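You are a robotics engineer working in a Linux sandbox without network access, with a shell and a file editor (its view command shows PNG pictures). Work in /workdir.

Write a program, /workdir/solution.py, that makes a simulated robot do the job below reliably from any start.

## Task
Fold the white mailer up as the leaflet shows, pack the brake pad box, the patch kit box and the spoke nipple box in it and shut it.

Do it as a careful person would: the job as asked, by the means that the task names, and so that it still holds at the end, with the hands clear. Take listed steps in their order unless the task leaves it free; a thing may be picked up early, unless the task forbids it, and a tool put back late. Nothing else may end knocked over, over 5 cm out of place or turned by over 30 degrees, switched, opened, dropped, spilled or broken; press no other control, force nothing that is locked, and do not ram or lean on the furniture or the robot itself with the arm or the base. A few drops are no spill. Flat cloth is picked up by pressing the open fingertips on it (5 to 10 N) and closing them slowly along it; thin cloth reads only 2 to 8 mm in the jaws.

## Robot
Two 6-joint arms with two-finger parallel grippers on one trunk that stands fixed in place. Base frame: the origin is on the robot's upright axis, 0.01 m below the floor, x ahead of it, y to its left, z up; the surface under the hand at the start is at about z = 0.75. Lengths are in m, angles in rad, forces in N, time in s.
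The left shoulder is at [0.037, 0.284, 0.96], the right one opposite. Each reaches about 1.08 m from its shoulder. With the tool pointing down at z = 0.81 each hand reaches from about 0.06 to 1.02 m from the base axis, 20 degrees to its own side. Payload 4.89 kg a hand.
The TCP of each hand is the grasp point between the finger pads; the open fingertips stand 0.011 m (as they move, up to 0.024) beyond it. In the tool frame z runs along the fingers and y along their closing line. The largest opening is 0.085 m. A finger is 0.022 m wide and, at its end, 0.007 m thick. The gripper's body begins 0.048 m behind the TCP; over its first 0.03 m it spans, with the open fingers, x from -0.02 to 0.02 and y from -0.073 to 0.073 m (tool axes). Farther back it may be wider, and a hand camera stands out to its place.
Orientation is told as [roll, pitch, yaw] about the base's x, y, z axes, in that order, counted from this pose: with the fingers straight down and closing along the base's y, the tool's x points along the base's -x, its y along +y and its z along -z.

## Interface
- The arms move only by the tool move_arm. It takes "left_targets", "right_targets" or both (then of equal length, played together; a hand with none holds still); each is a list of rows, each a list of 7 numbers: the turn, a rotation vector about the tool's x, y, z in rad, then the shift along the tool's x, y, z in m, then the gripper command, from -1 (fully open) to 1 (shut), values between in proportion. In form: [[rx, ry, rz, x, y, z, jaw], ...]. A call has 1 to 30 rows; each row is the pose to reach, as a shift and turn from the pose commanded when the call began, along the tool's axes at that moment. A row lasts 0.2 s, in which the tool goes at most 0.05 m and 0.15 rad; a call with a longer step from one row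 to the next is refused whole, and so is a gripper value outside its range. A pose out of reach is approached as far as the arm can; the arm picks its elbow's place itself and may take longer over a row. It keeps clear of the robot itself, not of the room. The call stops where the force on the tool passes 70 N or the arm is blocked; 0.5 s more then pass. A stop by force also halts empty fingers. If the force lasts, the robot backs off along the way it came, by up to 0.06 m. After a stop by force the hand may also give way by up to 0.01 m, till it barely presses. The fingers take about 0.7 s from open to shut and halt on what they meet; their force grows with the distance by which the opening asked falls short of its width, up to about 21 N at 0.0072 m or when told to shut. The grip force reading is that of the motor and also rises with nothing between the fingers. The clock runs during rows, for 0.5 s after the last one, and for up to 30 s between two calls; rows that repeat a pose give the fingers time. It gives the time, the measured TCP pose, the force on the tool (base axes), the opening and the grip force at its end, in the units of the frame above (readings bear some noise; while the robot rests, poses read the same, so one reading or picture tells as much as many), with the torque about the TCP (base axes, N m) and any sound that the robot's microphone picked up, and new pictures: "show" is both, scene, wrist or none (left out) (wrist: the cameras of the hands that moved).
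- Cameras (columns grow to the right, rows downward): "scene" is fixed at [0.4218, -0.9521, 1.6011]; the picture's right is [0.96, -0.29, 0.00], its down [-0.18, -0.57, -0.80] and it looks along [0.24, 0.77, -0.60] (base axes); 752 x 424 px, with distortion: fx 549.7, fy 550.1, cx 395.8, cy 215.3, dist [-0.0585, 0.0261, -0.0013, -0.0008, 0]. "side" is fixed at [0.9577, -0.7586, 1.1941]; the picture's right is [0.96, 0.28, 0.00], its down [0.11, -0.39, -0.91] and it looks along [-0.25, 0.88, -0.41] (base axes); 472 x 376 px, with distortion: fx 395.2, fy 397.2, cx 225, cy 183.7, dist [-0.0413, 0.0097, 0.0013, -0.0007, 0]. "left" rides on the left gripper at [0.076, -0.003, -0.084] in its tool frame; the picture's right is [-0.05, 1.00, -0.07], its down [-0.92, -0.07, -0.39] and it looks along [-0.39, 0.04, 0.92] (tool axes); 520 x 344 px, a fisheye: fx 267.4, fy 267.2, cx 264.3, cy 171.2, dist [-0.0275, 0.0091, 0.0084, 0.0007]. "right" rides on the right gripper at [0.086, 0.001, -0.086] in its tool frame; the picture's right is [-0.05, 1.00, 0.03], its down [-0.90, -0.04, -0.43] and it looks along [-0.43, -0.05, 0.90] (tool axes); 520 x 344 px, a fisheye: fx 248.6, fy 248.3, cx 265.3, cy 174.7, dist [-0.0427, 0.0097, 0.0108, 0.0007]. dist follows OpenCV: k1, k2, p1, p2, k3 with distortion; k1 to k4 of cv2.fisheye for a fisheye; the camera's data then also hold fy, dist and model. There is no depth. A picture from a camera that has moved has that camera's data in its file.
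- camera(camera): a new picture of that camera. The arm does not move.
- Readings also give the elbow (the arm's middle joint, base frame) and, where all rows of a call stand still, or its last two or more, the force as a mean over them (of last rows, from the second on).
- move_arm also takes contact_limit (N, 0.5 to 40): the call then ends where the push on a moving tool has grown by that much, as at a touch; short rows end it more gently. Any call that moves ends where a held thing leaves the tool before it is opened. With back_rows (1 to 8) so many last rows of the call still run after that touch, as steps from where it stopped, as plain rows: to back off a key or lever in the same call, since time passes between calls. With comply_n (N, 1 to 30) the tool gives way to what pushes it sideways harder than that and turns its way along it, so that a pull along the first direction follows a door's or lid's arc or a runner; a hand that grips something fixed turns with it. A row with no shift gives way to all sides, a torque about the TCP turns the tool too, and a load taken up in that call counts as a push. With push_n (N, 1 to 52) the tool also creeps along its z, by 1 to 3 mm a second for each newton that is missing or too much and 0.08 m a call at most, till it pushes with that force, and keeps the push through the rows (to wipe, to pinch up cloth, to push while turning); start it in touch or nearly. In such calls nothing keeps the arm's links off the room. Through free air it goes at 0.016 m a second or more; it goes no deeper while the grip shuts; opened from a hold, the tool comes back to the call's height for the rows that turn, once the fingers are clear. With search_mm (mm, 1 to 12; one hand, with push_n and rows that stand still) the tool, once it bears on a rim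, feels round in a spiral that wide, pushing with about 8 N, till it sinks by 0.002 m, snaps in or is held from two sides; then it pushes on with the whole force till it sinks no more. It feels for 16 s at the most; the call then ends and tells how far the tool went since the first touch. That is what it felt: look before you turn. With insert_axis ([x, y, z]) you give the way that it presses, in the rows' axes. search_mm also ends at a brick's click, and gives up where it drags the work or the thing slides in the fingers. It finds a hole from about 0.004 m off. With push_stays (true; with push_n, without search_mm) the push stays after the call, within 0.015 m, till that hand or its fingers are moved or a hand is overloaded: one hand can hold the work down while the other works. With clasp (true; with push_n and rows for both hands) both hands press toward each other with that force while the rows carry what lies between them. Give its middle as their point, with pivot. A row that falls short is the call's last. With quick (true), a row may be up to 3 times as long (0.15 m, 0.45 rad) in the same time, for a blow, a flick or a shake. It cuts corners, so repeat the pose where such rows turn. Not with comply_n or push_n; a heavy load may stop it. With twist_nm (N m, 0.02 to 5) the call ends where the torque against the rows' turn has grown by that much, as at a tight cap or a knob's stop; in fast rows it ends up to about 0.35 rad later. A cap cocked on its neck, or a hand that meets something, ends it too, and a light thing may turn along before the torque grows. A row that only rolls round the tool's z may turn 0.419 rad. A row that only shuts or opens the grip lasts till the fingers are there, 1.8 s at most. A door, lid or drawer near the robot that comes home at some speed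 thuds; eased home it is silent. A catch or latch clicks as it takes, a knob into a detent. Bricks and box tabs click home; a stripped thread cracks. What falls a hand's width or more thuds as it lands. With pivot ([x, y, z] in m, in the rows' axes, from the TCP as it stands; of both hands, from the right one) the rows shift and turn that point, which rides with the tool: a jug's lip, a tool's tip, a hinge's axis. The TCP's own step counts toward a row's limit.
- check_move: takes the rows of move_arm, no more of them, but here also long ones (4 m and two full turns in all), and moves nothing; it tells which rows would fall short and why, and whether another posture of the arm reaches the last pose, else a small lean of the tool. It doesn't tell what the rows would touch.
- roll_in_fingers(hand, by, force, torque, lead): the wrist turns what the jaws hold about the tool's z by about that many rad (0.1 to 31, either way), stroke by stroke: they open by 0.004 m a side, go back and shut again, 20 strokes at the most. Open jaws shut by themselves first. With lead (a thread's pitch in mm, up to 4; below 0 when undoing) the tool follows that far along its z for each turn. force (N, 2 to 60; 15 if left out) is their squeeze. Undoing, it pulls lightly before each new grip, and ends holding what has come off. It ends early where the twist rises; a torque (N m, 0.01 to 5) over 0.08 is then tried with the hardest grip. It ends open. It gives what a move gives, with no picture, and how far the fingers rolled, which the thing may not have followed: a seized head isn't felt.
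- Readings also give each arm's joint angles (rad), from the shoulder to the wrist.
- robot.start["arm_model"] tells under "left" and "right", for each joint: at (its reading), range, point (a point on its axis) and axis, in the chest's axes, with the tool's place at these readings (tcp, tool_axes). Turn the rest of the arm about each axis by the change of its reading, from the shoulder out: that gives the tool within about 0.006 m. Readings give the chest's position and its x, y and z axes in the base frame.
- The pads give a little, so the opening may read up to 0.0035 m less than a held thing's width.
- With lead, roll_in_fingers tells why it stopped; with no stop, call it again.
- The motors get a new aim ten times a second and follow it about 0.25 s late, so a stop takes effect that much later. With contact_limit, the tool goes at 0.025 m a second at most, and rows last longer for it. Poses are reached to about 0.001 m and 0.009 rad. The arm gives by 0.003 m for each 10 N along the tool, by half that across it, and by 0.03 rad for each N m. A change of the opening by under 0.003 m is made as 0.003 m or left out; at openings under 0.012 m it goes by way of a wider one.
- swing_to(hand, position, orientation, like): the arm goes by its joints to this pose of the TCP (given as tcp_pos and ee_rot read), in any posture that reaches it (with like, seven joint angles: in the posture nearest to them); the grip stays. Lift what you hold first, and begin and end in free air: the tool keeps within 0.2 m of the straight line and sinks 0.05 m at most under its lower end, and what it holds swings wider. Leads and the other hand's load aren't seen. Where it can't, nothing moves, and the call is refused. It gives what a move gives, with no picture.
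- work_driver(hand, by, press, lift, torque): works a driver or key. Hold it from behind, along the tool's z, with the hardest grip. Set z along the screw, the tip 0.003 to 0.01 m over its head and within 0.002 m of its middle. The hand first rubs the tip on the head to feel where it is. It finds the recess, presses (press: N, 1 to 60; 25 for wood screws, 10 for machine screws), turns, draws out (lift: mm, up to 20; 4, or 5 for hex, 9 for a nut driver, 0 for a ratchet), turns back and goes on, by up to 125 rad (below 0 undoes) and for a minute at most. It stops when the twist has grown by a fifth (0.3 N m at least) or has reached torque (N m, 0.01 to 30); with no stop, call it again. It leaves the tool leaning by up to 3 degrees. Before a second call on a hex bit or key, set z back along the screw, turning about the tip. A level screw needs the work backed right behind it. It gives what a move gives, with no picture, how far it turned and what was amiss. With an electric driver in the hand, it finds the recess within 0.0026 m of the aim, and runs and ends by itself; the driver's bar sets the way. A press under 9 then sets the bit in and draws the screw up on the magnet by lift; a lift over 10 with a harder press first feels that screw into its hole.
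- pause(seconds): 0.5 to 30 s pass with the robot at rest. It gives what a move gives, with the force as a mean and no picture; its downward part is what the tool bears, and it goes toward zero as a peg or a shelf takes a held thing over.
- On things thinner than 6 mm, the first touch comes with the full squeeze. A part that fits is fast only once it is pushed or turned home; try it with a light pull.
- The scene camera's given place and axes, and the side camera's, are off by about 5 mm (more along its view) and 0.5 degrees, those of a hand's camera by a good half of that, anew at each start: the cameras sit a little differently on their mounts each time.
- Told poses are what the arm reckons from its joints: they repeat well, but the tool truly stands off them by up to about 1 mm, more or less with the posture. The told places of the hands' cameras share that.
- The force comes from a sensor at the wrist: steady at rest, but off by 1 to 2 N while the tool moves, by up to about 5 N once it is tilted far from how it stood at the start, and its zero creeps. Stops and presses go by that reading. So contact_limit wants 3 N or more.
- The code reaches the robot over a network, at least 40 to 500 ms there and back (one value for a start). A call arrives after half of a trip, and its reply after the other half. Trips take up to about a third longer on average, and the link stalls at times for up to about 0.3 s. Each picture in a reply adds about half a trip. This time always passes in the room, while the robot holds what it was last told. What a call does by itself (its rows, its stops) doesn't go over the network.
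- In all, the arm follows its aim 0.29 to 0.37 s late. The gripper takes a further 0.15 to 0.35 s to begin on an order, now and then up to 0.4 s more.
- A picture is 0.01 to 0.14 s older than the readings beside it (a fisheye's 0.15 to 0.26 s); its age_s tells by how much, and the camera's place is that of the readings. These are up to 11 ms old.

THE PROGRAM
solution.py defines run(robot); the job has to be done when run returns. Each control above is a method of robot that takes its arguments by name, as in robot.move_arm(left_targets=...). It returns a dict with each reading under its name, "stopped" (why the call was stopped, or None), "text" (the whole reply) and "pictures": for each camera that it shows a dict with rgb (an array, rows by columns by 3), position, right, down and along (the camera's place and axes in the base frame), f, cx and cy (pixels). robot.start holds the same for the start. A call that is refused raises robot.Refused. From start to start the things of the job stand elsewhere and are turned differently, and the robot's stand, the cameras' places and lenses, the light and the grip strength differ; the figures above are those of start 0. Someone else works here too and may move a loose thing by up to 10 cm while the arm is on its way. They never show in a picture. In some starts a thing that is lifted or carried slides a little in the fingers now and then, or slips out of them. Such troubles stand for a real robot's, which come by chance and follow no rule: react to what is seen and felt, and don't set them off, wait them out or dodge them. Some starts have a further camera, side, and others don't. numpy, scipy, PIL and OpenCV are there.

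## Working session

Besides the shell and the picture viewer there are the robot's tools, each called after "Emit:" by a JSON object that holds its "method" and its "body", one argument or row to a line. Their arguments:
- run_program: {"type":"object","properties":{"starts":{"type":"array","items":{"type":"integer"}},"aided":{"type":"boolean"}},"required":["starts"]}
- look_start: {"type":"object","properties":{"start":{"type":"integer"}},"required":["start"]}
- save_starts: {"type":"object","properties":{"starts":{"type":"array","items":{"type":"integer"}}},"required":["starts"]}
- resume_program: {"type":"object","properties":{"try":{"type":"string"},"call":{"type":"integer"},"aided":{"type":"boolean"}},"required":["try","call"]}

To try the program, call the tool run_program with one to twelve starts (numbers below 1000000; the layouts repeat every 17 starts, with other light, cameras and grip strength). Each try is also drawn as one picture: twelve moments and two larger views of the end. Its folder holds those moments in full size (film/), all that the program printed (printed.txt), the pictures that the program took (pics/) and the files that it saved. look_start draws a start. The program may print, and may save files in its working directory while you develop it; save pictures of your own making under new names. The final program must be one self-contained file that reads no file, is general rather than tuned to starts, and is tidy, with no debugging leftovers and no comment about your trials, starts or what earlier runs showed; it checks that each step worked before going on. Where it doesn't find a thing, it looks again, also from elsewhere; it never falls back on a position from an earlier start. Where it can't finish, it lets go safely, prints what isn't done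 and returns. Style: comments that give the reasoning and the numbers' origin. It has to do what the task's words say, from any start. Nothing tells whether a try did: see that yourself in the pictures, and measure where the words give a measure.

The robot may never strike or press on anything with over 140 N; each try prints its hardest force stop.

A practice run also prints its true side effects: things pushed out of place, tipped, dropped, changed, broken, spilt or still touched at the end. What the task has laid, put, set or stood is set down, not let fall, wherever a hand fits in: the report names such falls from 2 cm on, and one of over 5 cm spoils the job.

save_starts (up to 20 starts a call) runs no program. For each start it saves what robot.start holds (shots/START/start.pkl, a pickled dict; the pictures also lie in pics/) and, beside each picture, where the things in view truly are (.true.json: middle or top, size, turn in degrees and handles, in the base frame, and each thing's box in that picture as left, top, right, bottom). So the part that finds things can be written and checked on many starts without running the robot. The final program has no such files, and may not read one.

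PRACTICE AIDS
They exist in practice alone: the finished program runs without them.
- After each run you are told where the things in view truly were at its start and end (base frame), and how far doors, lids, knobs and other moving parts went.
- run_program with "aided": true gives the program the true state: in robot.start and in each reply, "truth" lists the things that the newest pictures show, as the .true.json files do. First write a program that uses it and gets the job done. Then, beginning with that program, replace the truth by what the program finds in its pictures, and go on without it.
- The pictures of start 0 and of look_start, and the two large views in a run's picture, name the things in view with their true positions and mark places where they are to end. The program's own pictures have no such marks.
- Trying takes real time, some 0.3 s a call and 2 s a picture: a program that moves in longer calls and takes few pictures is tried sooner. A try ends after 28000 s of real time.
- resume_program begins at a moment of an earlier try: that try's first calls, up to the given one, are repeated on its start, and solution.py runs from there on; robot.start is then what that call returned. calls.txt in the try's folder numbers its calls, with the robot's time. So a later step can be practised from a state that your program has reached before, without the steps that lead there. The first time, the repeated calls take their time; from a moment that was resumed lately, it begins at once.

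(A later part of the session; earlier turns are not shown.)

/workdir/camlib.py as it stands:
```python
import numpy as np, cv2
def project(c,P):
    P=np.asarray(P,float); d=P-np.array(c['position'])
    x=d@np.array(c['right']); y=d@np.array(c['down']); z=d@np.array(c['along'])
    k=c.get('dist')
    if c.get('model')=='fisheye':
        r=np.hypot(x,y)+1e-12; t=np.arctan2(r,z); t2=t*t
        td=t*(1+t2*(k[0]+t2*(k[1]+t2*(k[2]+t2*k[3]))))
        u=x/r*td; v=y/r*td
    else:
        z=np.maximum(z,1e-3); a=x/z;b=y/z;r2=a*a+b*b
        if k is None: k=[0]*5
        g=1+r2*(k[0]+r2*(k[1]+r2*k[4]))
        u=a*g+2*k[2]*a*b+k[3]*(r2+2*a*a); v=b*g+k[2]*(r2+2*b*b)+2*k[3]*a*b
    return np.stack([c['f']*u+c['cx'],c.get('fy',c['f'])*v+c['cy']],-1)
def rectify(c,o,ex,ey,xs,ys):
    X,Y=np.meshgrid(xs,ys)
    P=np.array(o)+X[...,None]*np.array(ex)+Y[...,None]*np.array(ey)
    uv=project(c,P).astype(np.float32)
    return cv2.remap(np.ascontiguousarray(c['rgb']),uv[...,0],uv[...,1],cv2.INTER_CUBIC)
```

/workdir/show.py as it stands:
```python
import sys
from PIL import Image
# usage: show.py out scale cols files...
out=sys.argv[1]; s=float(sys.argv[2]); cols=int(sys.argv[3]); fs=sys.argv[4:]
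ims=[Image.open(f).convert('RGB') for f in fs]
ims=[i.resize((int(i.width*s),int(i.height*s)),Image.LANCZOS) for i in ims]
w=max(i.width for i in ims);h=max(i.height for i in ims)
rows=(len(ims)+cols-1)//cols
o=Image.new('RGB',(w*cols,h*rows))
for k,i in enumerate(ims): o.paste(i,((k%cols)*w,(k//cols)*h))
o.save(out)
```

View /workdir/v/a.png

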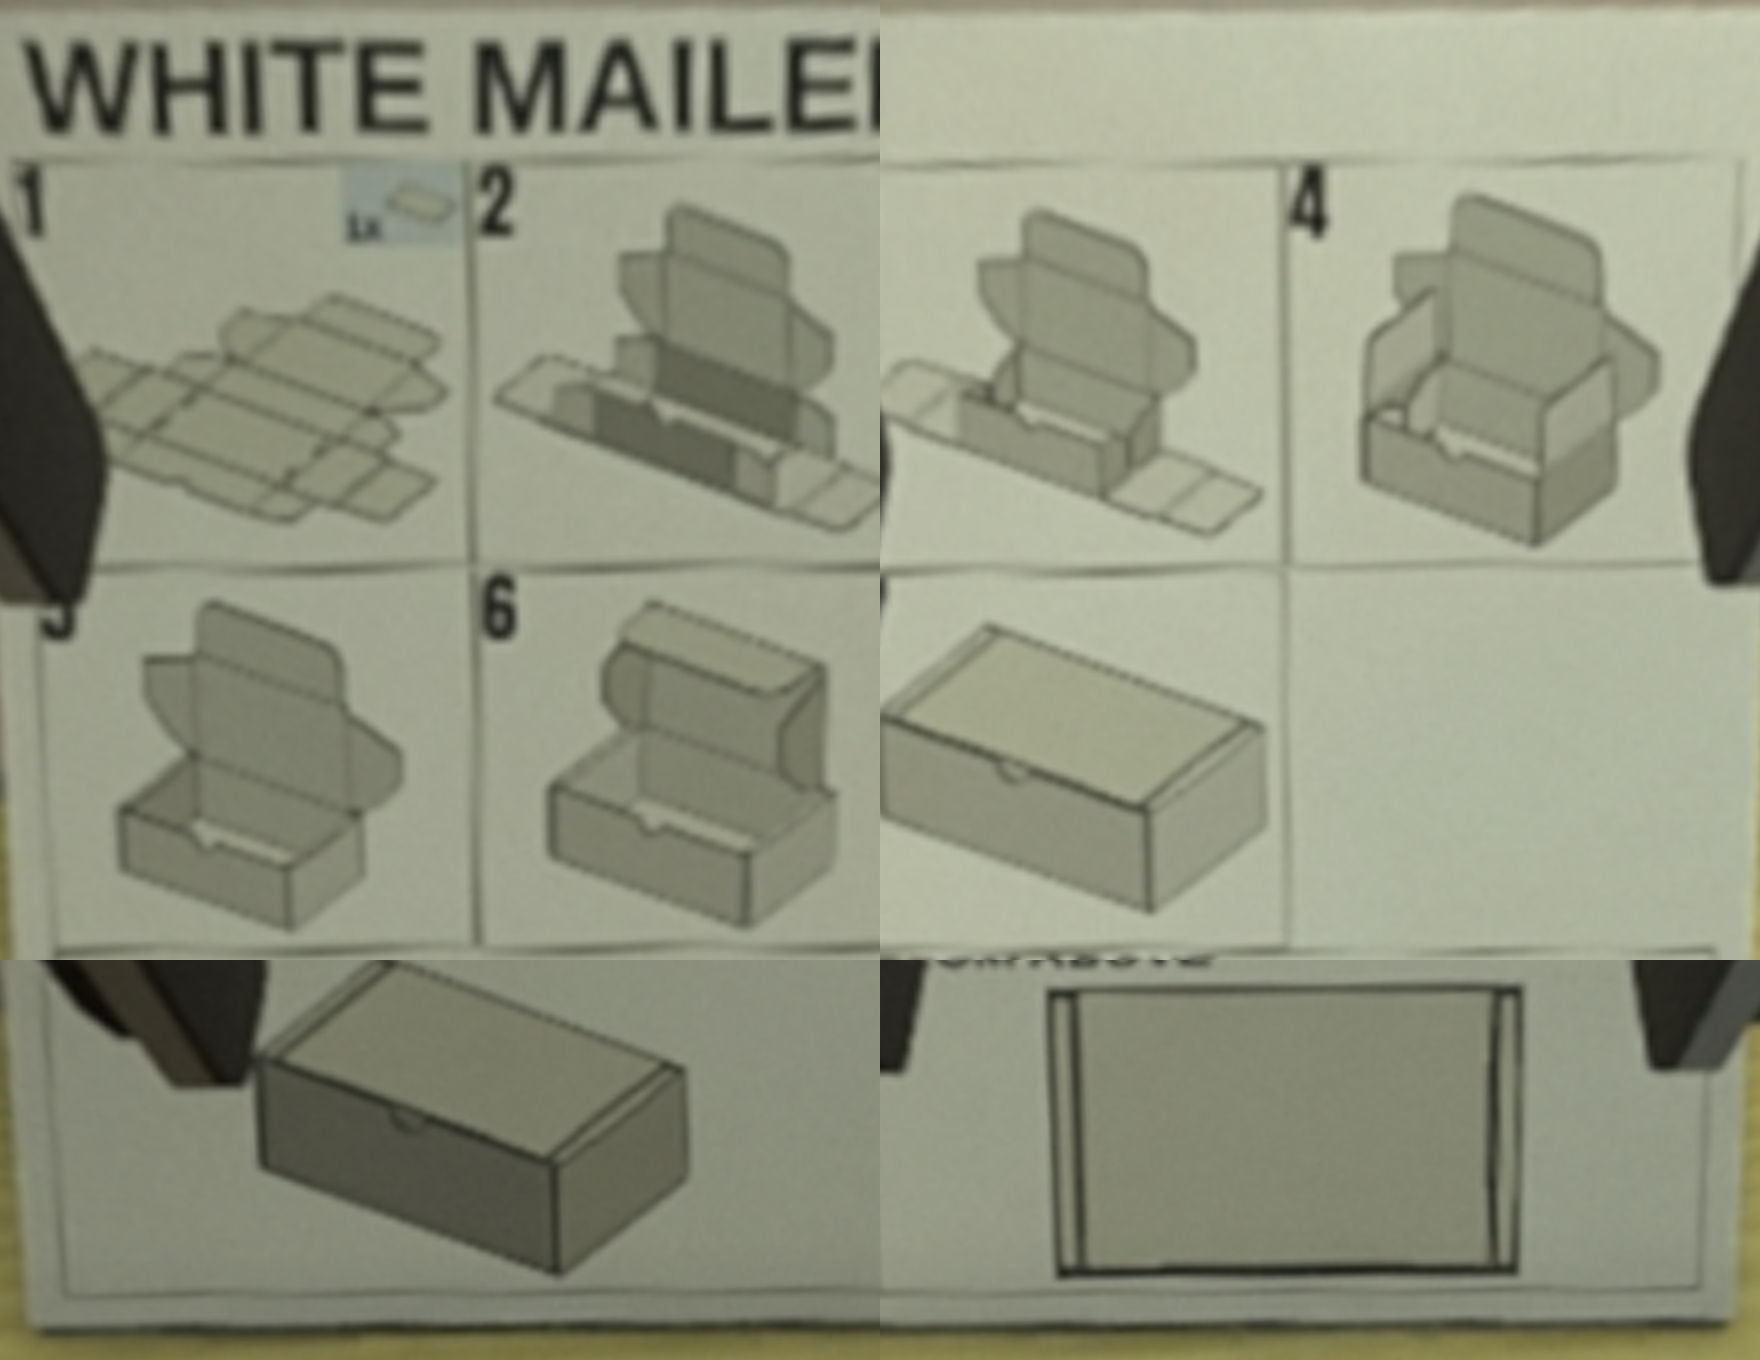

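View /workdir/v/b.png

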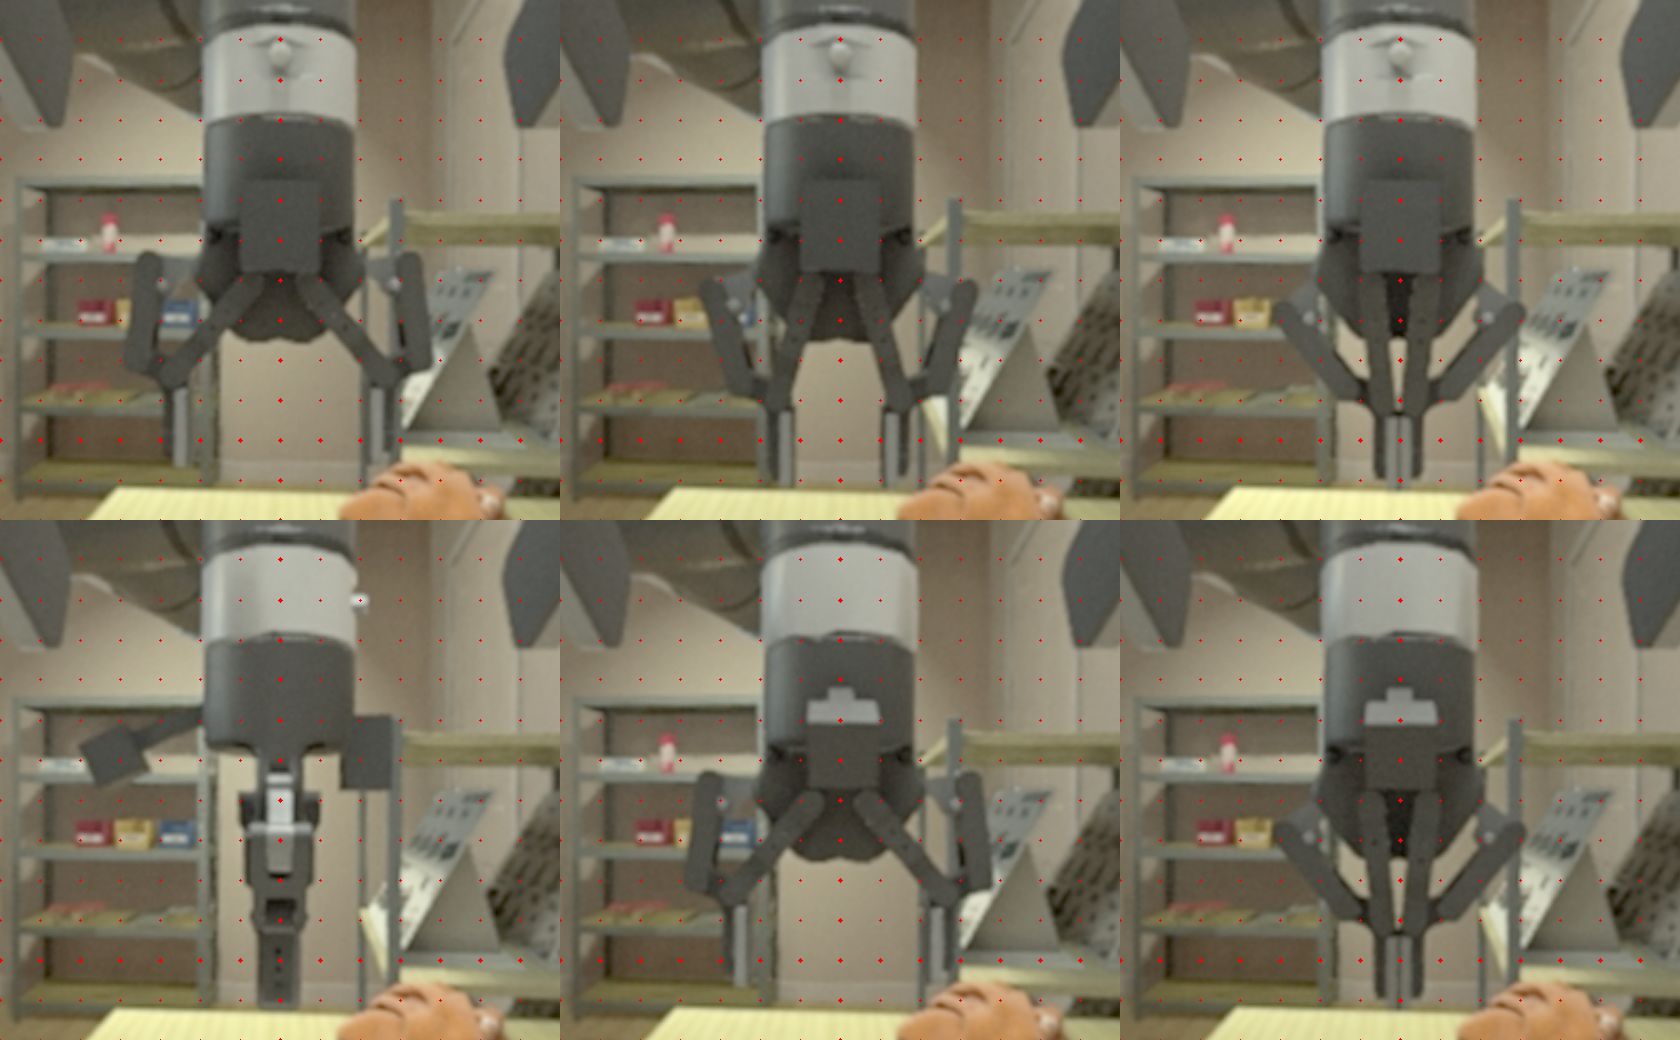

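```bash
cd /workdir && pip list 2>/dev/null; which gcc g++ cc clang
cat > base.py <<'E'
import numpy as np, pickle
from scipy.spatial.transform import Rotation as Rot
np.set_printoptions(precision=1,suppress=True,linewidth=200)
R0=np.diag([-1.,1,-1])
def rz(d): return Rot.from_euler('z',d,degrees=True).as_matrix()
def rx(d): return Rot.from_euler('x',d,degrees=True).as_matrix()
def ry(d): return Rot.from_euler('y',d,degrees=True).as_matrix()
def tiplen(gap):
    return 24.0-56.9+np.sqrt(57.15**2-(gap/2-5.0)**2)
SH={'front wall':'F','back wall':'B','lid':'Lid','tuck flap':'T','left lid wing':'lW','right lid wing':'rW','left front ear':'lfE','right front ear':'rfE','left back ear':'lbE','right back ear':'rbE','left outer wall':'lO','right outer wall':'rO','left wall top':'lT','right wall top':'rT','left inner wall':'lI','right inner wall':'rI'}
class Bot:
    """poses: (tip position in mm in the mailer frame, R in the mailer frame, gap mm)"""
    def __init__(s,robot):
        s.r=robot; s.st=robot.start; s.cmd={}; s.truth={}; s.pics=[]
        for h in('left','right'):
            p,R=s.meas(h); s.cmd[h]=[p,R,s.st[h+'_finger_gap']*1000]
        s.upd(robot.start)
    def upd(s,r):
        s.fresh={t['name']:t for t in r.get('truth') or []}
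        s.truth.update(s.fresh)
    def frame(s,c,yaw):
        s.o=np.array(c,float); s.M=rz(yaw)
    def meas(s,h):
        return np.array(s.st[h+'_tcp_pos']),Rot.from_euler('xyz',s.st[h+'_ee_rot']).as_matrix()@R0
    def tip(s,h):
        p,R=s.meas(h); return s.M.T@((p-s.o)*1000+R[:,2]*tiplen(s.st[h+'_finger_gap']*1000))
    def cur(s,h):
        p,R,g=s.cmd[h]; return s.M.T@((p-s.o)*1000+R[:,2]*tiplen(g)),s.M.T@R,g
    def force(s,h): return s.M.T@np.array(s.st[h+'_contact_force'])
    def world(s,w):
        p,R,g=w; R=s.M@R
        return [s.o+(s.M@np.array(p,float)-R[:,2]*tiplen(g))/1000,R,g]
    def move(s,left=None,right=None,v=40,w=7.5,hold=0,tag='',**kw):
        paths={h:[s.cur(h)]+list(p) for h,p in(('left',left),('right',right)) if p}
        n=max(len(p) for p in paths.values())
        for p in paths.values(): p+=[p[-1]]*(n-len(p))
        rows={h:[] for h in paths}
        for i in range(1,n):
            k=1
            for p in paths.values():
                a=Rot.from_matrix(p[i-1][1].T@p[i][1]).magnitude()
                k=max(k,int(np.ceil(max(np.linalg.norm(np.subtract(p[i][0],p[i-1][0]))/v,np.degrees(a)/w))))
            for h,p in paths.items():
                rv=Rot.from_matrix(p[i-1][1].T@p[i][1]).as_rotvec()
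                for j in range(1,k+1):
                    t=j/k
                    rows[h].append(s.world((np.array(p[i-1][0])*(1-t)+np.array(p[i][0])*t,p[i-1][1]@Rot.from_rotvec(rv*t).as_matrix(),p[i-1][2]*(1-t)+p[i][2]*t)))
        for h in rows: rows[h]+=[rows[h][-1]]*hold
        N=len(next(iter(rows.values())))
        for a in range(0,N,30):
            args={}
            for h in rows:
                p0,Rc,_=s.cmd[h]
                args[h+'_targets']=[[float(x) for x in(*Rot.from_matrix(Rc.T@R).as_rotvec(),*(Rc.T@(p-p0)),np.clip(1-g/42.5,-1,1))] for p,R,g in rows[h][a:a+30]]
            s.st=s.r.move_arm(**args,**kw); s.upd(s.st)
            for h in rows:
                s.cmd[h]=list(rows[h][a:a+30][-1])
                p,R=s.meas(h)
                e=np.linalg.norm(p-s.cmd[h][0])
                if s.st['stopped'] or 'push_n' in kw or 'comply_n' in kw or e>.012:
                    if e>.012 and not s.st['stopped'] and not kw: print('SHORT',h,e)
                    s.cmd[h][0]=p; s.cmd[h][1]=R
            if s.st['stopped']: break
        s.log(tag,list(rows))
        return s.st['stopped']
    def log(s,tag,hs=()):
        ex=[l for l in s.st['text'].split('\n') if l and not l.startswith(('left_','right_','chest','time','head','left joints','right joints'))]
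        print(f"[{s.st['time']:.0f}] {tag}",*[f"{h[0]}:{s.tip(h)} F{s.force(h)} g{s.st[h+'_finger_gap']*1000:.1f}" for h in hs],s.angles(),*ex)
    def angles(s):
        o=' '.join(f"{v}={s.fresh['white mailer '+k]['now']:.0f}" for k,v in SH.items() if 'white mailer '+k in s.fresh and abs(s.fresh['white mailer '+k]['now'])>.5)
        m=s.fresh.get('white mailer')
        if m: o+=f" M{s.M.T@(np.array(m['centre'])-s.o)*1000} {m['yaw']+90:.0f}/{m['tilt']}"
        return o
    def cam(s,c,tag=''):
        r=s.r.camera(camera=c); s.upd(r); q=r['pictures'][c]; q['truth']=s.fresh; q['tag']=tag; s.pics.append(q); print('  cam',c,tag,s.angles()); return q
    def done(s):
        pickle.dump(s.pics,open('pics.pkl','wb')); print(('.'*99+'\n')*30)
E
cat > e.py <<'E'
def run(robot):
    b=Bot(robot); b.frame([.609,.0145,.750],14.7)
    D=R0
    # right holds the floor
    Rr=rx(25)@D
    Rl=rx(-20)@D
    b.move(left=[([0,250,60],Rl,0)],right=[([20,-40,60],Rr,0)],tag='over')
    b.move(left=[([0,250,15],Rl,0)],right=[([20,-40,15],Rr,0)],hold=2,tag='over')
    b.move(right=[([20,-40,-5],Rr,0)],v=2,contact_limit=5,tag='touch')
    b.move(right=[b.cur('right')],hold=3,push_n=12,push_stays=True,tag='push')
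    b.move(left=[([0,250,-5],Rl,0)],v=2,contact_limit=3,tag='touch')
    z=b.tip('left')[2]+.8
    b.move(left=[([0,248,z],Rl,0)],v=2,hold=2,tag='up')
    b.cam('left')
    b.move(left=[([0,225,z],Rl,0)],v=1.5,contact_limit=3,tag='edge')
    y=b.tip('left')[1]
    b.cam('left')
    for dy,dz in((-1,0),(-1.5,4),(-2,8),(-3,14),(-6,20),(-20,25),(-40,25),(-70,25)):
        b.move(left=[([0,y+dy,z+dz],Rl,0)],v=3,hold=2,tag='lift')
        if dz in(8,20): b.cam('left')
    b.cam('left');b.cam('side')
    for y,z in((135,35),(120,45),(100,50),(160,50),(100,50),(80,48),(160,60)):
        b.move(left=[([0,y,z],rx(-55)@D,0)],v=6,hold=2,tag='lift'); b.cam('side')
    b.st=robot.pause(seconds=10); b.cam('side')
    b.done()
E
cat base.py e.py > solution.py
```

```text
which: no gcc in (/usr/local/sbin:/usr/local/bin:/usr/sbin:/usr/bin:/sbin:/bin)
which: no g++ in (/usr/local/sbin:/usr/local/bin:/usr/sbin:/usr/bin:/sbin:/bin)
which: no cc in (/usr/local/sbin:/usr/local/bin:/usr/sbin:/usr/bin:/sbin:/bin)
which: no clang in (/usr/local/sbin:/usr/local/bin:/usr/sbin:/usr/bin:/sbin:/bin)
```

Emit:
{"method": "run_program", "body": {
  "starts": [0],
  "aided": true
}}

```text
start 0: the program ran to its end; ended at 60 s after 37 calls; force stops 0; side effects: mailer is still touched; picture: runs/004_start0/film.png
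truly, at the start (base frame, m): white mailer middle [0.609, 0.014, 0.751], turned -75.0 degrees; brake pad box middle [0.556, 0.347, 0.758], turned 41.0 degrees; white mailer inside top [0.613, 0.015, 0.753], turned -75.0 degrees; patch kit box middle [0.716, -0.285, 0.757], turned -100.0 degrees; spoke nipple box middle [0.855, -0.164, 0.758], turned -88.0 degrees; white mailer left wall top middle [0.568, 0.171, 0.751], turned to 0.0 degrees (shut 90.0, open 0.0); white mailer left inner wall middle [0.559, 0.205, 0.751], turned to 0.0 degrees (shut 90.0, open 0.0); white mailer left outer wall middle [0.577, 0.136, 0.751], turned to -0.0 degrees (shut 90.0, open 0.0); white mailer left back ear middle [0.665, 0.148, 0.751], turned to 0.0 degrees (shut 90.0, open 0.0); white mailer left front ear middle [0.495, 0.103, 0.751], turned to -0.0 degrees (shut 90.0, open 0.0); white mailer left lid wing middle [0.753, 0.162, 0.751], turned to 0.0 degrees (shut 90.0, open 0.0); white mailer back wall middle [0.695, 0.037, 0.751], turned to -0.0 degrees (shut 90.0, open 0.0); white mailer front wall middle [0.523, -0.008, 0.751], turned to -0.0 degrees (shut 90.0, open 0.0); white mailer right inner wall middle [0.659, -0.176, 0.751], turned to 0.0 degrees (shut 90.0, open 0.0); white mailer lid middle [0.78, 0.059, 0.751], turned to -0.0 degrees (shut 90.0, open 0.0); white mailer right wall top middle [0.65, -0.142, 0.751], turned to 0.0 degrees (shut 90.0, open 0.0)
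truly, at the end (base frame, m): white mailer middle [0.61, 0.017, 0.751], turned -75.0 degrees; brake pad box middle [0.556, 0.347, 0.758], turned 41.0 degrees; white mailer inside top [0.614, 0.018, 0.753], turned -75.0 degrees; patch kit box middle [0.716, -0.285, 0.757], turned -100.0 degrees; spoke nipple box middle [0.855, -0.164, 0.758], turned -88.0 degrees; white mailer left wall top middle [0.569, 0.173, 0.751], turned to 0.0 degrees (shut 90.0, open 0.0); white mailer left inner wall middle [0.56, 0.208, 0.751], turned to -0.0 degrees (shut 90.0, open 0.0); white mailer right outer wall middle [0.642, -0.105, 0.751], turned to 0.0 degrees (shut 90.0, open 0.0); white mailer back wall middle [0.697, 0.039, 0.751], turned to 0.0 degrees (shut 90.0, open 0.0); white mailer left outer wall middle [0.578, 0.139, 0.751], turned to -0.0 degrees (shut 90.0, open 0.0); white mailer right back ear middle [0.724, -0.072, 0.751], turned to 0.0 degrees (shut 90.0, open 0.0); white mailer right wall top middle [0.651, -0.14, 0.751], turned to -0.0 degrees (shut 90.0, open 0.0); white mailer front wall middle [0.524, -0.006, 0.751], turned to 0.0 degrees (shut 90.0, open 0.0); white mailer right front ear middle [0.554, -0.117, 0.751], turned to 0.0 degrees (shut 90.0, open 0.0); white mailer left front ear middle [0.496, 0.106, 0.751], turned to 0.0 degrees (shut 90.0, open 0.0); white mailer left back ear middle [0.666, 0.15, 0.751], turned to 0.0 degrees (shut 90.0, open 0.0)
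truly, parts that move: white mailer left wall top turns from 90 (shut) to 0 (open) degrees: 0 at the start, 0 to 0 on the way, 0 at the end; white mailer left inner wall turns from 90 (shut) to 0 (open) degrees: 0 at the start, 0 to 0 on the way, -0 at the end; white mailer left outer wall turns from 90 (shut) to 0 (open) degrees: -0 at the start, -0 to -0 on the way, -0 at the end; white mailer left back ear turns from 90 (shut) to 0 (open) degrees: 0 at the start, 0 to 0 on the way, 0 at the end; white mailer left front ear turns from 90 (shut) to 0 (open) degrees: -0 at the start, -0 to -0 on the way, 0 at the end; white mailer left lid wing turns from 90 (shut) to 0 (open) degrees: 0 at the start, 0 to 0 on the way, 0 at the end; white mailer back wall turns from 90 (shut) to 0 (open) degrees: -0 at the start, -0 to -0 on the way, 0 at the end; white mailer front wall turns from 90 (shut) to 0 (open) degrees: -0 at the start, -0 to -0 on the way, 0 at the end
..................................................................................................
...................................................................................................
...................................................................................................
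...................................................................................................
...................................................................................................
...................................................................................................
...................................................................................................
...................................................................................................
...................................................................................................
...................................................................................................
...................................................................................................
...................................................................................................
...................................................................................................
...................................................................................................
...................................................................................................
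...................................................................................................
...................................................................................................
...................................................................................................
...................................................................................................
...................................................................................................
...................................................................................................
...................................................................................................
...................................................................................................
...................................................................................................
...................................................................................................
```

```bash
cd /workdir && cat > last.sh <<'E'
d=$(ls -d runs/* | sort -V | tail -1); echo $d; grep -v '^\.\.\.\.' $d/printed.txt | cut -c1-${1:-260}
E
sh last.sh
```

```text
runs/004_start0
[3] over l:[ -0.  250.5  60.2] F[ 0.3  1.3 -0.3] g0.0 r:[ 19.9 -39.6  60.1] F[-0.6  0.2 -0.4] g0.0  M[-0.1 -0.5  1. ] 15/0
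[4] over l:[ -0.6 250.7  15. ] F[ 0.3  1.2 -0.7] g0.0 r:[ 20.1 -39.8  15.1] F[-0.5 -0.2 -0.3] g0.0  M[-0.1 -0.5  1. ] 15/0
[7] touch r:[ 20.3 -39.7   3.8] F[-1.1  0.3  2.2] g0.0  M[-0.1 -0.5  1. ] 15/0 stopped in row 9 (right hand): the force on the tool changed by as much as was asked; the commanded pose now lies on the row's line, as far along as the tool got
[8] push r:[ 21.5 -38.3   2.9] F[-2.3 -2.6 11.4] g0.0  M[1.3 1.2 1. ] 15/0
[11] touch l:[ -0.7 250.7   0.6] F[ 0.3  1.5 -0.4] g0.0  M[1.3 1.2 1. ] 15/0 stopped in row 10 (left hand): the force on the tool changed by as much as was asked; the commanded pose now lies on the row's line, as far along as the tool got
[12] up l:[ -0.3 247.6   1.2] F[ 0.2  1.6 -0.8] g0.0  M[1.3 1.2 1. ] 15/0
  cam left   M[1.3 1.2 1. ] 15/0
[16] edge l:[  0.2 231.7   1.5] F[0.2 0.1 0.7] g0.0  M[1.6 2.2 1. ] 15/0 stopped in row 14 (left hand): the force on the tool changed by as much as was asked; the commanded pose now lies on the row's line, as far along as the tool got
  cam left   M[1.6 2.2 1. ] 15/0
[17] lift l:[  0.  230.3   1.6] F[ 0.8 -0.1  1.3] g0.0  M[1.6 2.2 1. ] 15/0
[18] lift l:[ -0.5 230.9   5.1] F[ 0.5  1.3 -1.4] g0.0  M[1.6 2.2 1. ] 15/0
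[20] lift l:[ -0.6 229.5   9.6] F[ 0.3  1.5 -1.3] g0.0  M[1.6 2.2 1. ] 15/0
  cam left   M[1.6 2.2 1. ] 15/0
[22] lift l:[ -0.1 228.8  15.3] F[ 0.4  1.5 -0.9] g0.0  M[1.6 2.2 1. ] 15/0
[23] lift l:[ -0.5 225.6  21.1] F[ 0.5  1.4 -1.1] g0.0  M[1.6 2.2 1. ] 15/0
  cam left   M[1.6 2.2 1. ] 15/0
[25] lift l:[ -0.7 211.7  25.9] F[ 0.6  1.7 -0.9] g0.0  M[1.6 2.2 1. ] 15/0
[28] lift l:[ -0.6 191.2  26.3] F[ 0.5  1.6 -1.2] g0.0  M[1.6 2.2 1. ] 15/0
[31] lift l:[ -0.3 162.   26.4] F[ 0.3  1.8 -0.9] g0.0  M[1.6 2.2 1. ] 15/0
  cam left   M[1.6 2.2 1. ] 15/0
  cam side   M[1.6 2.2 1. ] 15/0
[33] lift l:[ -1.1 135.1  34.9] F[ 1.   3.  -0.7] g0.0  M[1.6 2.2 1. ] 15/0
  cam side   M[1.6 2.2 1. ] 15/0
[35] lift l:[ -0.9 120.2  44.7] F[ 1.1  3.5 -0.7] g0.0  M[1.6 2.2 1. ] 15/0
  cam side   M[1.6 2.2 1. ] 15/0
[37] lift l:[ -0.6 100.1  49.4] F[ 0.8  3.4 -0.7] g0.0  M[1.6 2.2 1. ] 15/0
  cam side   M[1.6 2.2 1. ] 15/0
[40] lift l:[ -0.6 160.2  50. ] F[ 1.2  2.5 -0.1] g0.0  M[1.6 2.2 1. ] 15/0
  cam side   M[1.6 2.2 1. ] 15/0
[43] lift l:[-1.  99.5 50.3] F[ 1.1  3.2 -0.8] g0.0  M[1.6 2.2 1. ] 15/0
  cam side   M[1.6 2.2 1. ] 15/0
[45] lift l:[-0.9 79.9 47.9] F[ 1.3  3.3 -0.6] g0.0  M[1.6 2.2 1. ] 15/0
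  cam side   M[1.6 2.2 1. ] 15/0
[49] lift l:[ -0.9 159.5  60. ] F[ 1.2  2.4 -0.6] g0.0  M[1.6 2.2 1. ] 15/0
  cam side   M[1.6 2.2 1. ] 15/0
  cam side   M[1.6 2.2 1. ] 15/0
```

```bash
cd /workdir && python3 - <<'E'
s=open('base.py').read()
s=s.replace("R0=np.diag","_log=open('log.txt','w')\nimport builtins\ndef print(*a): builtins.print(*a,file=_log,flush=True)\nR0=np.diag",1)
s=s.replace("; print(('.'*99+'\\n')*30)","")
open('base.py','w').write(s)
E
cat > last.sh <<'E'
d=$(ls -d runs/* | sort -V | tail -1); echo $d; cut -c1-${1:-230} $d/log.txt | sed 's/: the force on the tool changed.*//; s/  */ /g; s/\[ /[/g'
E
cat > e.py <<'E'
def run(robot):
    b=Bot(robot); b.frame([.609,.0145,.750],14.7)
    D=R0
    Rr=rx(25)@D
    Rl=rz(-90)@D
    b.move(left=[([0,260,60],Rl,0)],right=[([20,-40,60],Rr,0)],tag='over')
    b.move(left=[([0,260,15],Rl,0)],right=[([20,-40,15],Rr,0)],hold=2,tag='over')
    b.move(right=[([20,-40,-5],Rr,0)],v=2,contact_limit=5,tag='touch')
    b.move(right=[(b.tip('right')-[0,0,4],Rr,0)],hold=2,tag='push')
    b.move(left=[([0,260,-8],Rl,0)],v=2,contact_limit=3,tag='touch')
    z=b.tip('left')[2]+.8
    b.move(left=[([0,250,z],Rl,0)],v=2,hold=2,tag='up')
    b.move(left=[([0,225,z],Rl,0)],v=1.5,contact_limit=4,tag='edge')
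    y=b.tip('left')[1]
    b.cam('left')
    for dy,dz in((-1,0),(-1.5,4),(-2,8),(-3,14),(-6,20),(-20,25)):
        b.move(left=[([0,y+dy,z+dz],Rl,0)],v=3,hold=2,tag='lift')
    b.cam('left');b.cam('side')
    for y,z in((190,25),(135,35),(120,45),(100,50),(160,50),(100,50),(80,48),(160,60)):
        b.move(left=[([0,y,z],rx(-55)@Rl,0)],v=6,hold=2,tag='lift'); b.cam('side')
    b.st=robot.pause(seconds=10); b.cam('side')
    b.done()
E
cat base.py e.py > solution.py
```

```text
(no output)
```

Emit:
{"method": "run_program", "body": {
  "starts": [0],
  "aided": true
}}

```text
start 0: the program ran to its end; ended at 58 s after 34 calls; force stops 0; side effects: mailer is still touched; picture: runs/005_start0/film.png
truly, at the start (base frame, m): white mailer middle [0.609, 0.014, 0.751], turned -75.0 degrees; brake pad box middle [0.556, 0.347, 0.758], turned 41.0 degrees; white mailer inside top [0.613, 0.015, 0.753], turned -75.0 degrees; patch kit box middle [0.716, -0.285, 0.757], turned -100.0 degrees; spoke nipple box middle [0.855, -0.164, 0.758], turned -88.0 degrees; white mailer left wall top middle [0.568, 0.171, 0.751], turned to 0.0 degrees (shut 90.0, open 0.0); white mailer left inner wall middle [0.559, 0.205, 0.751], turned to 0.0 degrees (shut 90.0, open 0.0); white mailer left outer wall middle [0.577, 0.136, 0.751], turned to -0.0 degrees (shut 90.0, open 0.0); white mailer left back ear middle [0.665, 0.148, 0.751], turned to 0.0 degrees (shut 90.0, open 0.0); white mailer left front ear middle [0.495, 0.103, 0.751], turned to -0.0 degrees (shut 90.0, open 0.0); white mailer left lid wing middle [0.753, 0.162, 0.751], turned to 0.0 degrees (shut 90.0, open 0.0); white mailer back wall middle [0.695, 0.037, 0.751], turned to -0.0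 degrees (shut 90.0, open 0.0); white mailer front wall middle [0.523, -0.008, 0.751], turned to -0.0 degrees (shut 90.0, open 0.0); white mailer right inner wall middle [0.659, -0.176, 0.751], turned to 0.0 degrees (shut 90.0, open 0.0); white mailer lid middle [0.78, 0.059, 0.751], turned to -0.0 degrees (shut 90.0, open 0.0); white mailer right wall top middle [0.65, -0.142, 0.751], turned to 0.0 degrees (shut 90.0, open 0.0)
truly, at the end (base frame, m): white mailer middle [0.612, 0.009, 0.751], turned -75.0 degrees; brake pad box middle [0.556, 0.347, 0.758], turned 41.0 degrees; white mailer inside top [0.616, 0.01, 0.753], turned -75.0 degrees; patch kit box middle [0.716, -0.285, 0.757], turned -100.0 degrees; spoke nipple box middle [0.855, -0.164, 0.758], turned -88.0 degrees; white mailer left inner wall middle [0.562, 0.199, 0.751], turned to -0.0 degrees (shut 90.0, open 0.0); white mailer left wall top middle [0.571, 0.165, 0.751], turned to 0.0 degrees (shut 90.0, open 0.0); white mailer back wall middle [0.699, 0.031, 0.751], turned to -0.0 degrees (shut 90.0, open 0.0); white mailer right outer wall middle [0.645, -0.113, 0.751], turned to 0.0 degrees (shut 90.0, open 0.0); white mailer left outer wall middle [0.58, 0.13, 0.751], turned to 0.0 degrees (shut 90.0, open 0.0); white mailer right back ear middle [0.727, -0.08, 0.751], turned to 0.0 degrees (shut 90.0, open 0.0); white mailer front wall middle [0.527, -0.014, 0.751], turned to 0.0 degrees (shut 90.0, open 0.0); white mailer right wall top middle [0.654, -0.148, 0.751], turned to -0.0 degrees (shut 90.0, open 0.0); white mailer right front ear middle [0.557, -0.125, 0.751], turned to 0.0 degrees (shut 90.0, open 0.0); white mailer left front ear middle [0.498, 0.097, 0.751], turned to 0.0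 degrees (shut 90.0, open 0.0); white mailer left back ear middle [0.668, 0.142, 0.751], turned to 0.0 degrees (shut 90.0, open 0.0)
truly, parts that move: white mailer left wall top turns from 90 (shut) to 0 (open) degrees: 0 at the start, 0 to 0 on the way, 0 at the end; white mailer left inner wall turns from 90 (shut) to 0 (open) degrees: 0 at the start, 0 to 0 on the way, -0 at the end; white mailer left outer wall turns from 90 (shut) to 0 (open) degrees: -0 at the start, -0 to -0 on the way, 0 at the end; white mailer left back ear turns from 90 (shut) to 0 (open) degrees: 0 at the start, 0 to 0 on the way, 0 at the end; white mailer left front ear turns from 90 (shut) to 0 (open) degrees: -0 at the start, -0 to -0 on the way, 0 at the end; white mailer left lid wing turns from 90 (shut) to 0 (open) degrees: 0 at the start, 0 to 0 on the way, 0 at the end; white mailer back wall turns from 90 (shut) to 0 (open) degrees: -0 at the start, -0 to -0 on the way, -0 at the end; white mailer front wall turns from 90 (shut) to 0 (open) degrees: -0 at the start, -0 to -0 on the way, 0 at the end
```

```bash
cd /workdir; sh last.sh
```

```text
runs/005_start0
[3] over l:[-0.8 260.5 59.9] F[0.2 0. 0.3] g0.0 r:[20.3 -39.6 60.3] F[-0.6 0.2 0.1] g0.0 M[-0.1 -0.5 1. ] 15/0
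[4] over l:[-0.5 260.3 14.9] F[-0.3 0.3 0.1] g0.0 r:[20.2 -39.6 15. ] F[-0.3 0.6 -0.1] g0.0 M[-0.1 -0.5 1. ] 15/0
[7] touch r:[20. -39.8 3.8] F[-0.8 0.4 1.1] g0.0 M[-0.1 -0.5 1. ] 15/0 stopped in row 9 (right hand)
[8] push r:[20.4 -39.8 3.1] F[-2.7 0.4 7.7] g0.0 M[-0.1 -0.5 1. ] 15/0
[11] touch l:[-0.9 260.1 -0.5] F[-0. 0.3 0.2] g0.0 M[0.8 -0.7 1. ] 15/0 stopped in row 10 (left hand)
[13] up l:[-0.1 250.5 0.6] F[0. 0.8 -0.3] g0.0 M[0.8 -0.7 1. ] 15/0
[16] edge l:[-0.3 233.8 0.1] F[-0.3 0.3 0. ] g0.0 M[1.3 -7. 1. ] 15/0 stopped in row 14 (left hand)
 cam left M[1.3 -7. 1. ] 15/0
[18] lift l:[0.8 233.3 0.2] F[-0.2 0.6 -0.3] g0.0 M[1.3 -7. 1. ] 15/0
[19] lift l:[0.3 232.5 4.1] F[-0.3 0.2 -0.6] g0.0 M[1.3 -7. 1. ] 15/0
[20] lift l:[0.6 232.2 8.3] F[0.1 0.2 -0.6] g0.0 M[1.3 -7. 1. ] 15/0
[22] lift l:[0.8 230.7 14.6] F[-0.3 0.2 -0.5] g0.0 M[1.3 -7. 1. ] 15/0
[24] lift l:[0.3 227.7 20.4] F[-0.4 0.2 -0.6] g0.0 M[1.3 -7. 1. ] 15/0
[26] lift l:[0.2 214.4 25.1] F[-0.3 0.4 -0.4] g0.0 M[1.3 -7. 1. ] 15/0
 cam left M[1.3 -7. 1. ] 15/0
 cam side M[1.3 -7. 1. ] 15/0
[29] lift l:[0.4 190.5 25.4] F[0.8 2.9 -0.4] g0.0 M[1.3 -7. 1. ] 15/0
 cam side M[1.3 -7. 1. ] 15/0
[32] lift l:[0.2 135.3 35.4] F[1.3 3.7 -0.8] g0.0 M[1.3 -7. 1. ] 15/0
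 cam side M[1.3 -7. 1. ] 15/0
[34] lift l:[0.4 120.2 45.6] F[0.9 3.2 -1.2] g0.0 M[1.3 -7. 1. ] 15/0
 cam side M[1.3 -7. 1. ] 15/0
[36] lift l:[0.3 100.4 50.6] F[0.8 3.6 -0.9] g0.0 M[1.3 -7. 1. ] 15/0
 cam side M[1.3 -7. 1. ] 15/0
[39] lift l:[-0.2 159.9 50.5] F[1.2 2.9 -0.7] g0.0 M[1.5 -6.1 1. ] 15/0
 cam side M[1.5 -6.1 1. ] 15/0
[42] lift l:[0.3 100.1 50.6] F[1.2 3.5 -0.5] g0.0 M[1.5 -6.1 1. ] 15/0
 cam side M[1.5 -6.1 1. ] 15/0
[44] lift l:[0.3 80.7 48.6] F[1.3 3.6 -0.8] g0.0 M[1.5 -6.1 1. ] 15/0
 cam side M[1.5 -6.1 1. ] 15/0
[48] lift l:[0.5 160.7 60.3] F[1.3 2.6 -0.7] g0.0 M[1.5 -6.1 1. ] 15/0
 cam side M[1.5 -6.1 1. ] 15/0
 cam side M[1.5 -6.1 1. ] 15/0
```

```bash
cd /workdir && sed -i 's/s.log(tag,list(rows))/s.log(tag,["left","right"])/' base.py && python3 - <<'E'
s=open('e.py').read()
s=s.replace("b.move(right=[(b.tip('right')-[0,0,4],Rr,0)],hold=2,tag='push')","b.move(right=[b.cur('right')],hold=3,push_n=15,push_stays=True,tag='push')")
s=s.replace("((-1,0),(-1.5,4),(-2,8),(-3,14),(-6,20),(-20,25))","((-1.5,0),(-2,4),(-3,8),(-4,14),(-7,20),(-20,25))")
s=s.replace("tag='lift'); b.cam('side')","tag='lift')")
open('e.py','w').write(s)
E
cat base.py e.py > solution.py
```

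```text
(no output)
```

Emit:
{"method": "run_program", "body": {
  "starts": [0],
  "aided": true
}}

```text
start 0: the program ran to its end; ended at 57 s after 26 calls; force stops 0; side effects: mailer is still touched; picture: runs/006_start0/film.png
truly, at the start (base frame, m): white mailer middle [0.609, 0.014, 0.751], turned -75.0 degrees; brake pad box middle [0.556, 0.347, 0.758], turned 41.0 degrees; white mailer inside top [0.613, 0.015, 0.753], turned -75.0 degrees; patch kit box middle [0.716, -0.285, 0.757], turned -100.0 degrees; spoke nipple box middle [0.855, -0.164, 0.758], turned -88.0 degrees; white mailer left wall top middle [0.568, 0.171, 0.751], turned to 0.0 degrees (shut 90.0, open 0.0); white mailer left inner wall middle [0.559, 0.205, 0.751], turned to 0.0 degrees (shut 90.0, open 0.0); white mailer left outer wall middle [0.577, 0.136, 0.751], turned to -0.0 degrees (shut 90.0, open 0.0); white mailer left back ear middle [0.665, 0.148, 0.751], turned to 0.0 degrees (shut 90.0, open 0.0); white mailer left front ear middle [0.495, 0.103, 0.751], turned to -0.0 degrees (shut 90.0, open 0.0); white mailer left lid wing middle [0.753, 0.162, 0.751], turned to 0.0 degrees (shut 90.0, open 0.0); white mailer back wall middle [0.695, 0.037, 0.751], turned to -0.0 degrees (shut 90.0, open 0.0); white mailer front wall middle [0.523, -0.008, 0.751], turned to -0.0 degrees (shut 90.0, open 0.0); white mailer right inner wall middle [0.659, -0.176, 0.751], turned to 0.0 degrees (shut 90.0, open 0.0); white mailer lid middle [0.78, 0.059, 0.751], turned to -0.0 degrees (shut 90.0, open 0.0); white mailer right wall top middle [0.65, -0.142, 0.751], turned to 0.0 degrees (shut 90.0, open 0.0)
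truly, at the end (base frame, m): white mailer middle [0.654, -0.093, 0.751], turned -72.0 degrees; brake pad box middle [0.556, 0.347, 0.758], turned 41.0 degrees; white mailer inside top [0.658, -0.092, 0.753], turned -72.0 degrees; patch kit box middle [0.742, -0.347, 0.757], turned -101.0 degrees; spoke nipple box middle [0.866, -0.2, 0.758], turned -80.0 degrees; white mailer left outer wall middle [0.614, 0.026, 0.751], turned to 0.1 degrees (shut 90.0, open 0.0); white mailer left back ear middle [0.701, 0.043, 0.751], turned to 0.0 degrees (shut 90.0, open 0.0); white mailer left wall top middle [0.603, 0.06, 0.751], turned to -0.6 degrees (shut 90.0, open 0.0); white mailer back wall middle [0.739, -0.065, 0.751], turned to 0.0 degrees (shut 90.0, open 0.0); white mailer left front ear middle [0.535, -0.012, 0.751], turned to 0.0 degrees (shut 90.0, open 0.0); white mailer left inner wall middle [0.594, 0.087, 0.771], turned to 39.0 degrees (shut 90.0, open 0.0); white mailer front wall middle [0.57, -0.122, 0.751], turned to 0.0 degrees (shut 90.0, open 0.0); white mailer left lid wing middle [0.788, 0.063, 0.751], turned to 0.0 degrees (shut 90.0, open 0.0); white mailer lid middle [0.822, -0.037, 0.751], turned to -0.0 degrees (shut 90.0, open 0.0); white mailer right outer wall middle [0.694, -0.213, 0.751], turned to -0.0 degrees (shut 90.0, open 0.0); white mailer right back ear middle [0.774, -0.175, 0.751], turned to 0.0 degrees (shut 90.0, open 0.0)
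truly, parts that move: white mailer left wall top turns from 90 (shut) to 0 (open) degrees: 0 at the start, -0.6 to 13.4 on the way, -0.6 at the end; white mailer left inner wall turns from 90 (shut) to 0 (open) degrees: 0 at the start, 0 to 77.7 on the way, 39 at the end; white mailer left outer wall turns from 90 (shut) to 0 (open) degrees: -0 at the start, -0 to 3.8 on the way, 0.1 at the end; white mailer left back ear turns from 90 (shut) to 0 (open) degrees: 0 at the start, 0 to 0 on the way, 0 at the end; white mailer left front ear turns from 90 (shut) to 0 (open) degrees: -0 at the start, -0 to -0 on the way, 0 at the end; white mailer left lid wing turns from 90 (shut) to 0 (open) degrees: 0 at the start, 0 to 0 on the way, 0 at the end; white mailer back wall turns from 90 (shut) to 0 (open) degrees: -0 at the start, -0 to -0 on the way, 0 at the end; white mailer front wall turns from 90 (shut) to 0 (open) degrees: -0 at the start, -0 to -0 on the way, 0 at the end
```

```bash
cd /workdir; sh last.sh
```

```text
runs/006_start0
[3] over l:[-0.8 260.3 60.2] F[0.3 -0.2 0.4] g0.0 r:[20.3 -39.7 60.4] F[-0.6 0.4 -0.1] g0.0 M[-0.1 -0.5 1. ] 15/0
[4] over l:[-1. 260.4 15.1] F[-0.4 0.1 -0.1] g0.0 r:[20.2 -39.8 15.1] F[-0.7 -0.1 -0.2] g0.0 M[-0.1 -0.5 1. ] 15/0
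[7] touch l:[-1.1 260.4 15.1] F[-0.3 0.1 0. ] g0.0 r:[20.5 -40. 3.8] F[-0.7 0.2 1.5] g0.0 M[-0.1 -0.5 1. ] 15/0 stopped in row 9 (right hand)
[8] push l:[-1.3 260.5 15.3] F[-0.5 0.3 0. ] g0.0 r:[21. -37.9 2.6] F[-1.7 -4.3 14.8] g0.0 M[1.6 2.2 1. ] 15/0
[11] touch l:[-1.1 260.4 -0.5] F[0.2 0. 0. ] g0.0 r:[21. -37.9 2.6] F[-1.4 -4. 14.7] g0.0 M[1.6 2.2 1. ] 15/0 stopped in row 11 (left hand)
[13] up l:[-0.5 249.9 0.2] F[-0.4 0.9 -0.1] g0.0 r:[21. -37.8 2.6] F[-1.4 -4. 14.8] g0.0 M[1.6 2.2 1. ] 15/0
[15] edge l:[-0.7 241.4 0.1] F[0.4 1. -0.3] g0.0 r:[21. -37.8 2.6] F[-1.4 -3.9 14.6] g0.0 M[1.6 2.2 1. ] 15/0 stopped in row 9 (left hand)
 cam left M[1.6 2.2 1. ] 15/0
[17] lift l:[0.1 241.1 0.3] F[-1.3 5.6 -0.3] g0.0 r:[21.2 -37.8 2.6] F[-1. -3.8 14.7] g0.0 M[1.6 2.2 1. ] 15/0
[18] lift l:[-0.1 241.2 4.2] F[0.3 6.3 -0.7] g0.0 r:[21.2 -37.8 2.6] F[-1.4 -4. 14.7] g0.0 lO=1 lT=1 lI=1 M[1.6 2.2 1. ] 15/0
[20] lift l:[0.7 240.6 8.4] F[-1.5 7.5 -0.5] g0.0 r:[21.2 -38. 2.6] F[-1.1 -4.6 14.5] g0.0 lO=1 lT=2 lI=2 M[1.3 1.2 1. ] 14/0
[21] lift l:[0.5 239.9 13.9] F[0.5 6.7 -0.6] g0.0 r:[21.1 -38.1 2.6] F[-1.2 -4.5 14.6] g0.0 lO=2 lT=4 lI=4 M[1.3 1.2 1. ] 14/0
[23] lift l:[0.3 236.9 20.6] F[-0.1 8.5 0.9] g0.0 r:[21. -38.4 2.6] F[-1.7 -5. 14.4] g0.0 lT=9 lI=9 M[1.3 1.2 1. ] 15/0
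[25] lift l:[0.4 224.2 25.7] F[-0.5 8.7 1.5] g0.0 r:[21.8 -39.6 2.9] F[-0.3 -7.5 12.5] g0.0 lT=11 lI=12 M[2.7 -9.5 1. ] 15/0
 cam left lT=11 lI=12 M[2.7 -9.5 1. ] 15/0
 cam side lT=11 lI=12 M[2.7 -9.5 1. ] 15/0
[28] lift l:[0.7 193.1 26.5] F[0. 12. 2.8] g0.0 r:[21.5 -39.8 2.9] F[-0.3 -8.3 12. ] g0.0 lT=13 lI=19 M[5.3 -30.9 1. ] 15/0
[31] lift l:[1. 139. 41.] F[0.1 16.3 12.6] g0.0 r:[21.4 -39.4 2.8] F[-2.3 -7.2 14.1] g0.0 lT=2 lI=50 M[9.2 -71.2 1. ] 17/0
[32] lift l:[1.7 122.7 50.8] F[1.5 11. 13.6] g0.0 r:[21.4 -39.3 2.8] F[-2.4 -6.7 14.4] g0.0 lI=69 M[9.2 -71.2 1. ] 17/0
[34] lift l:[-0.1 100.5 50.3] F[0.9 4.4 -0.3] g0.0 r:[21.5 -38.4 2.5] F[-1.8 -4.4 14.8] g0.0 lO=4 lT=10 lI=78 M[9.5 -70.2 1. ] 17/0
[37] lift l:[0.5 159.9 50.2] F[1.1 2.7 -0.6] g0.0 r:[21.7 -38.2 2.5] F[-1.5 -3.7 14.8] g0.0 lT=1 lI=39 M[9.5 -70.2 1. ] 17/0
[40] lift l:[0.5 104.2 55.7] F[0.5 17.4 14.6] g0.0 r:[21.4 -39.4 3. ] F[0.4 -6.4 10.9] g0.0 lI=48 M[12.8 -96.9 1. ] 18/0
[42] lift l:[1.1 84.6 53.5] F[0.3 18.5 13.9] g0.0 r:[21.5 -39.7 2.9] F[0.1 -7.2 11.5] g0.0 lT=-1 lI=45 M[16.7 -117.6 1. ] 18/0
[46] lift l:[-0.2 160. 60.3] F[1.4 2.6 -1.2] g0.0 r:[21.5 -37.7 2.5] F[-1.4 -3.7 14.5] g0.0 lT=-1 lI=39 M[16.2 -115.4 1. ] 18/0
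 cam side lT=-1 lI=39 M[16.2 -115.4 1. ] 18/0
```

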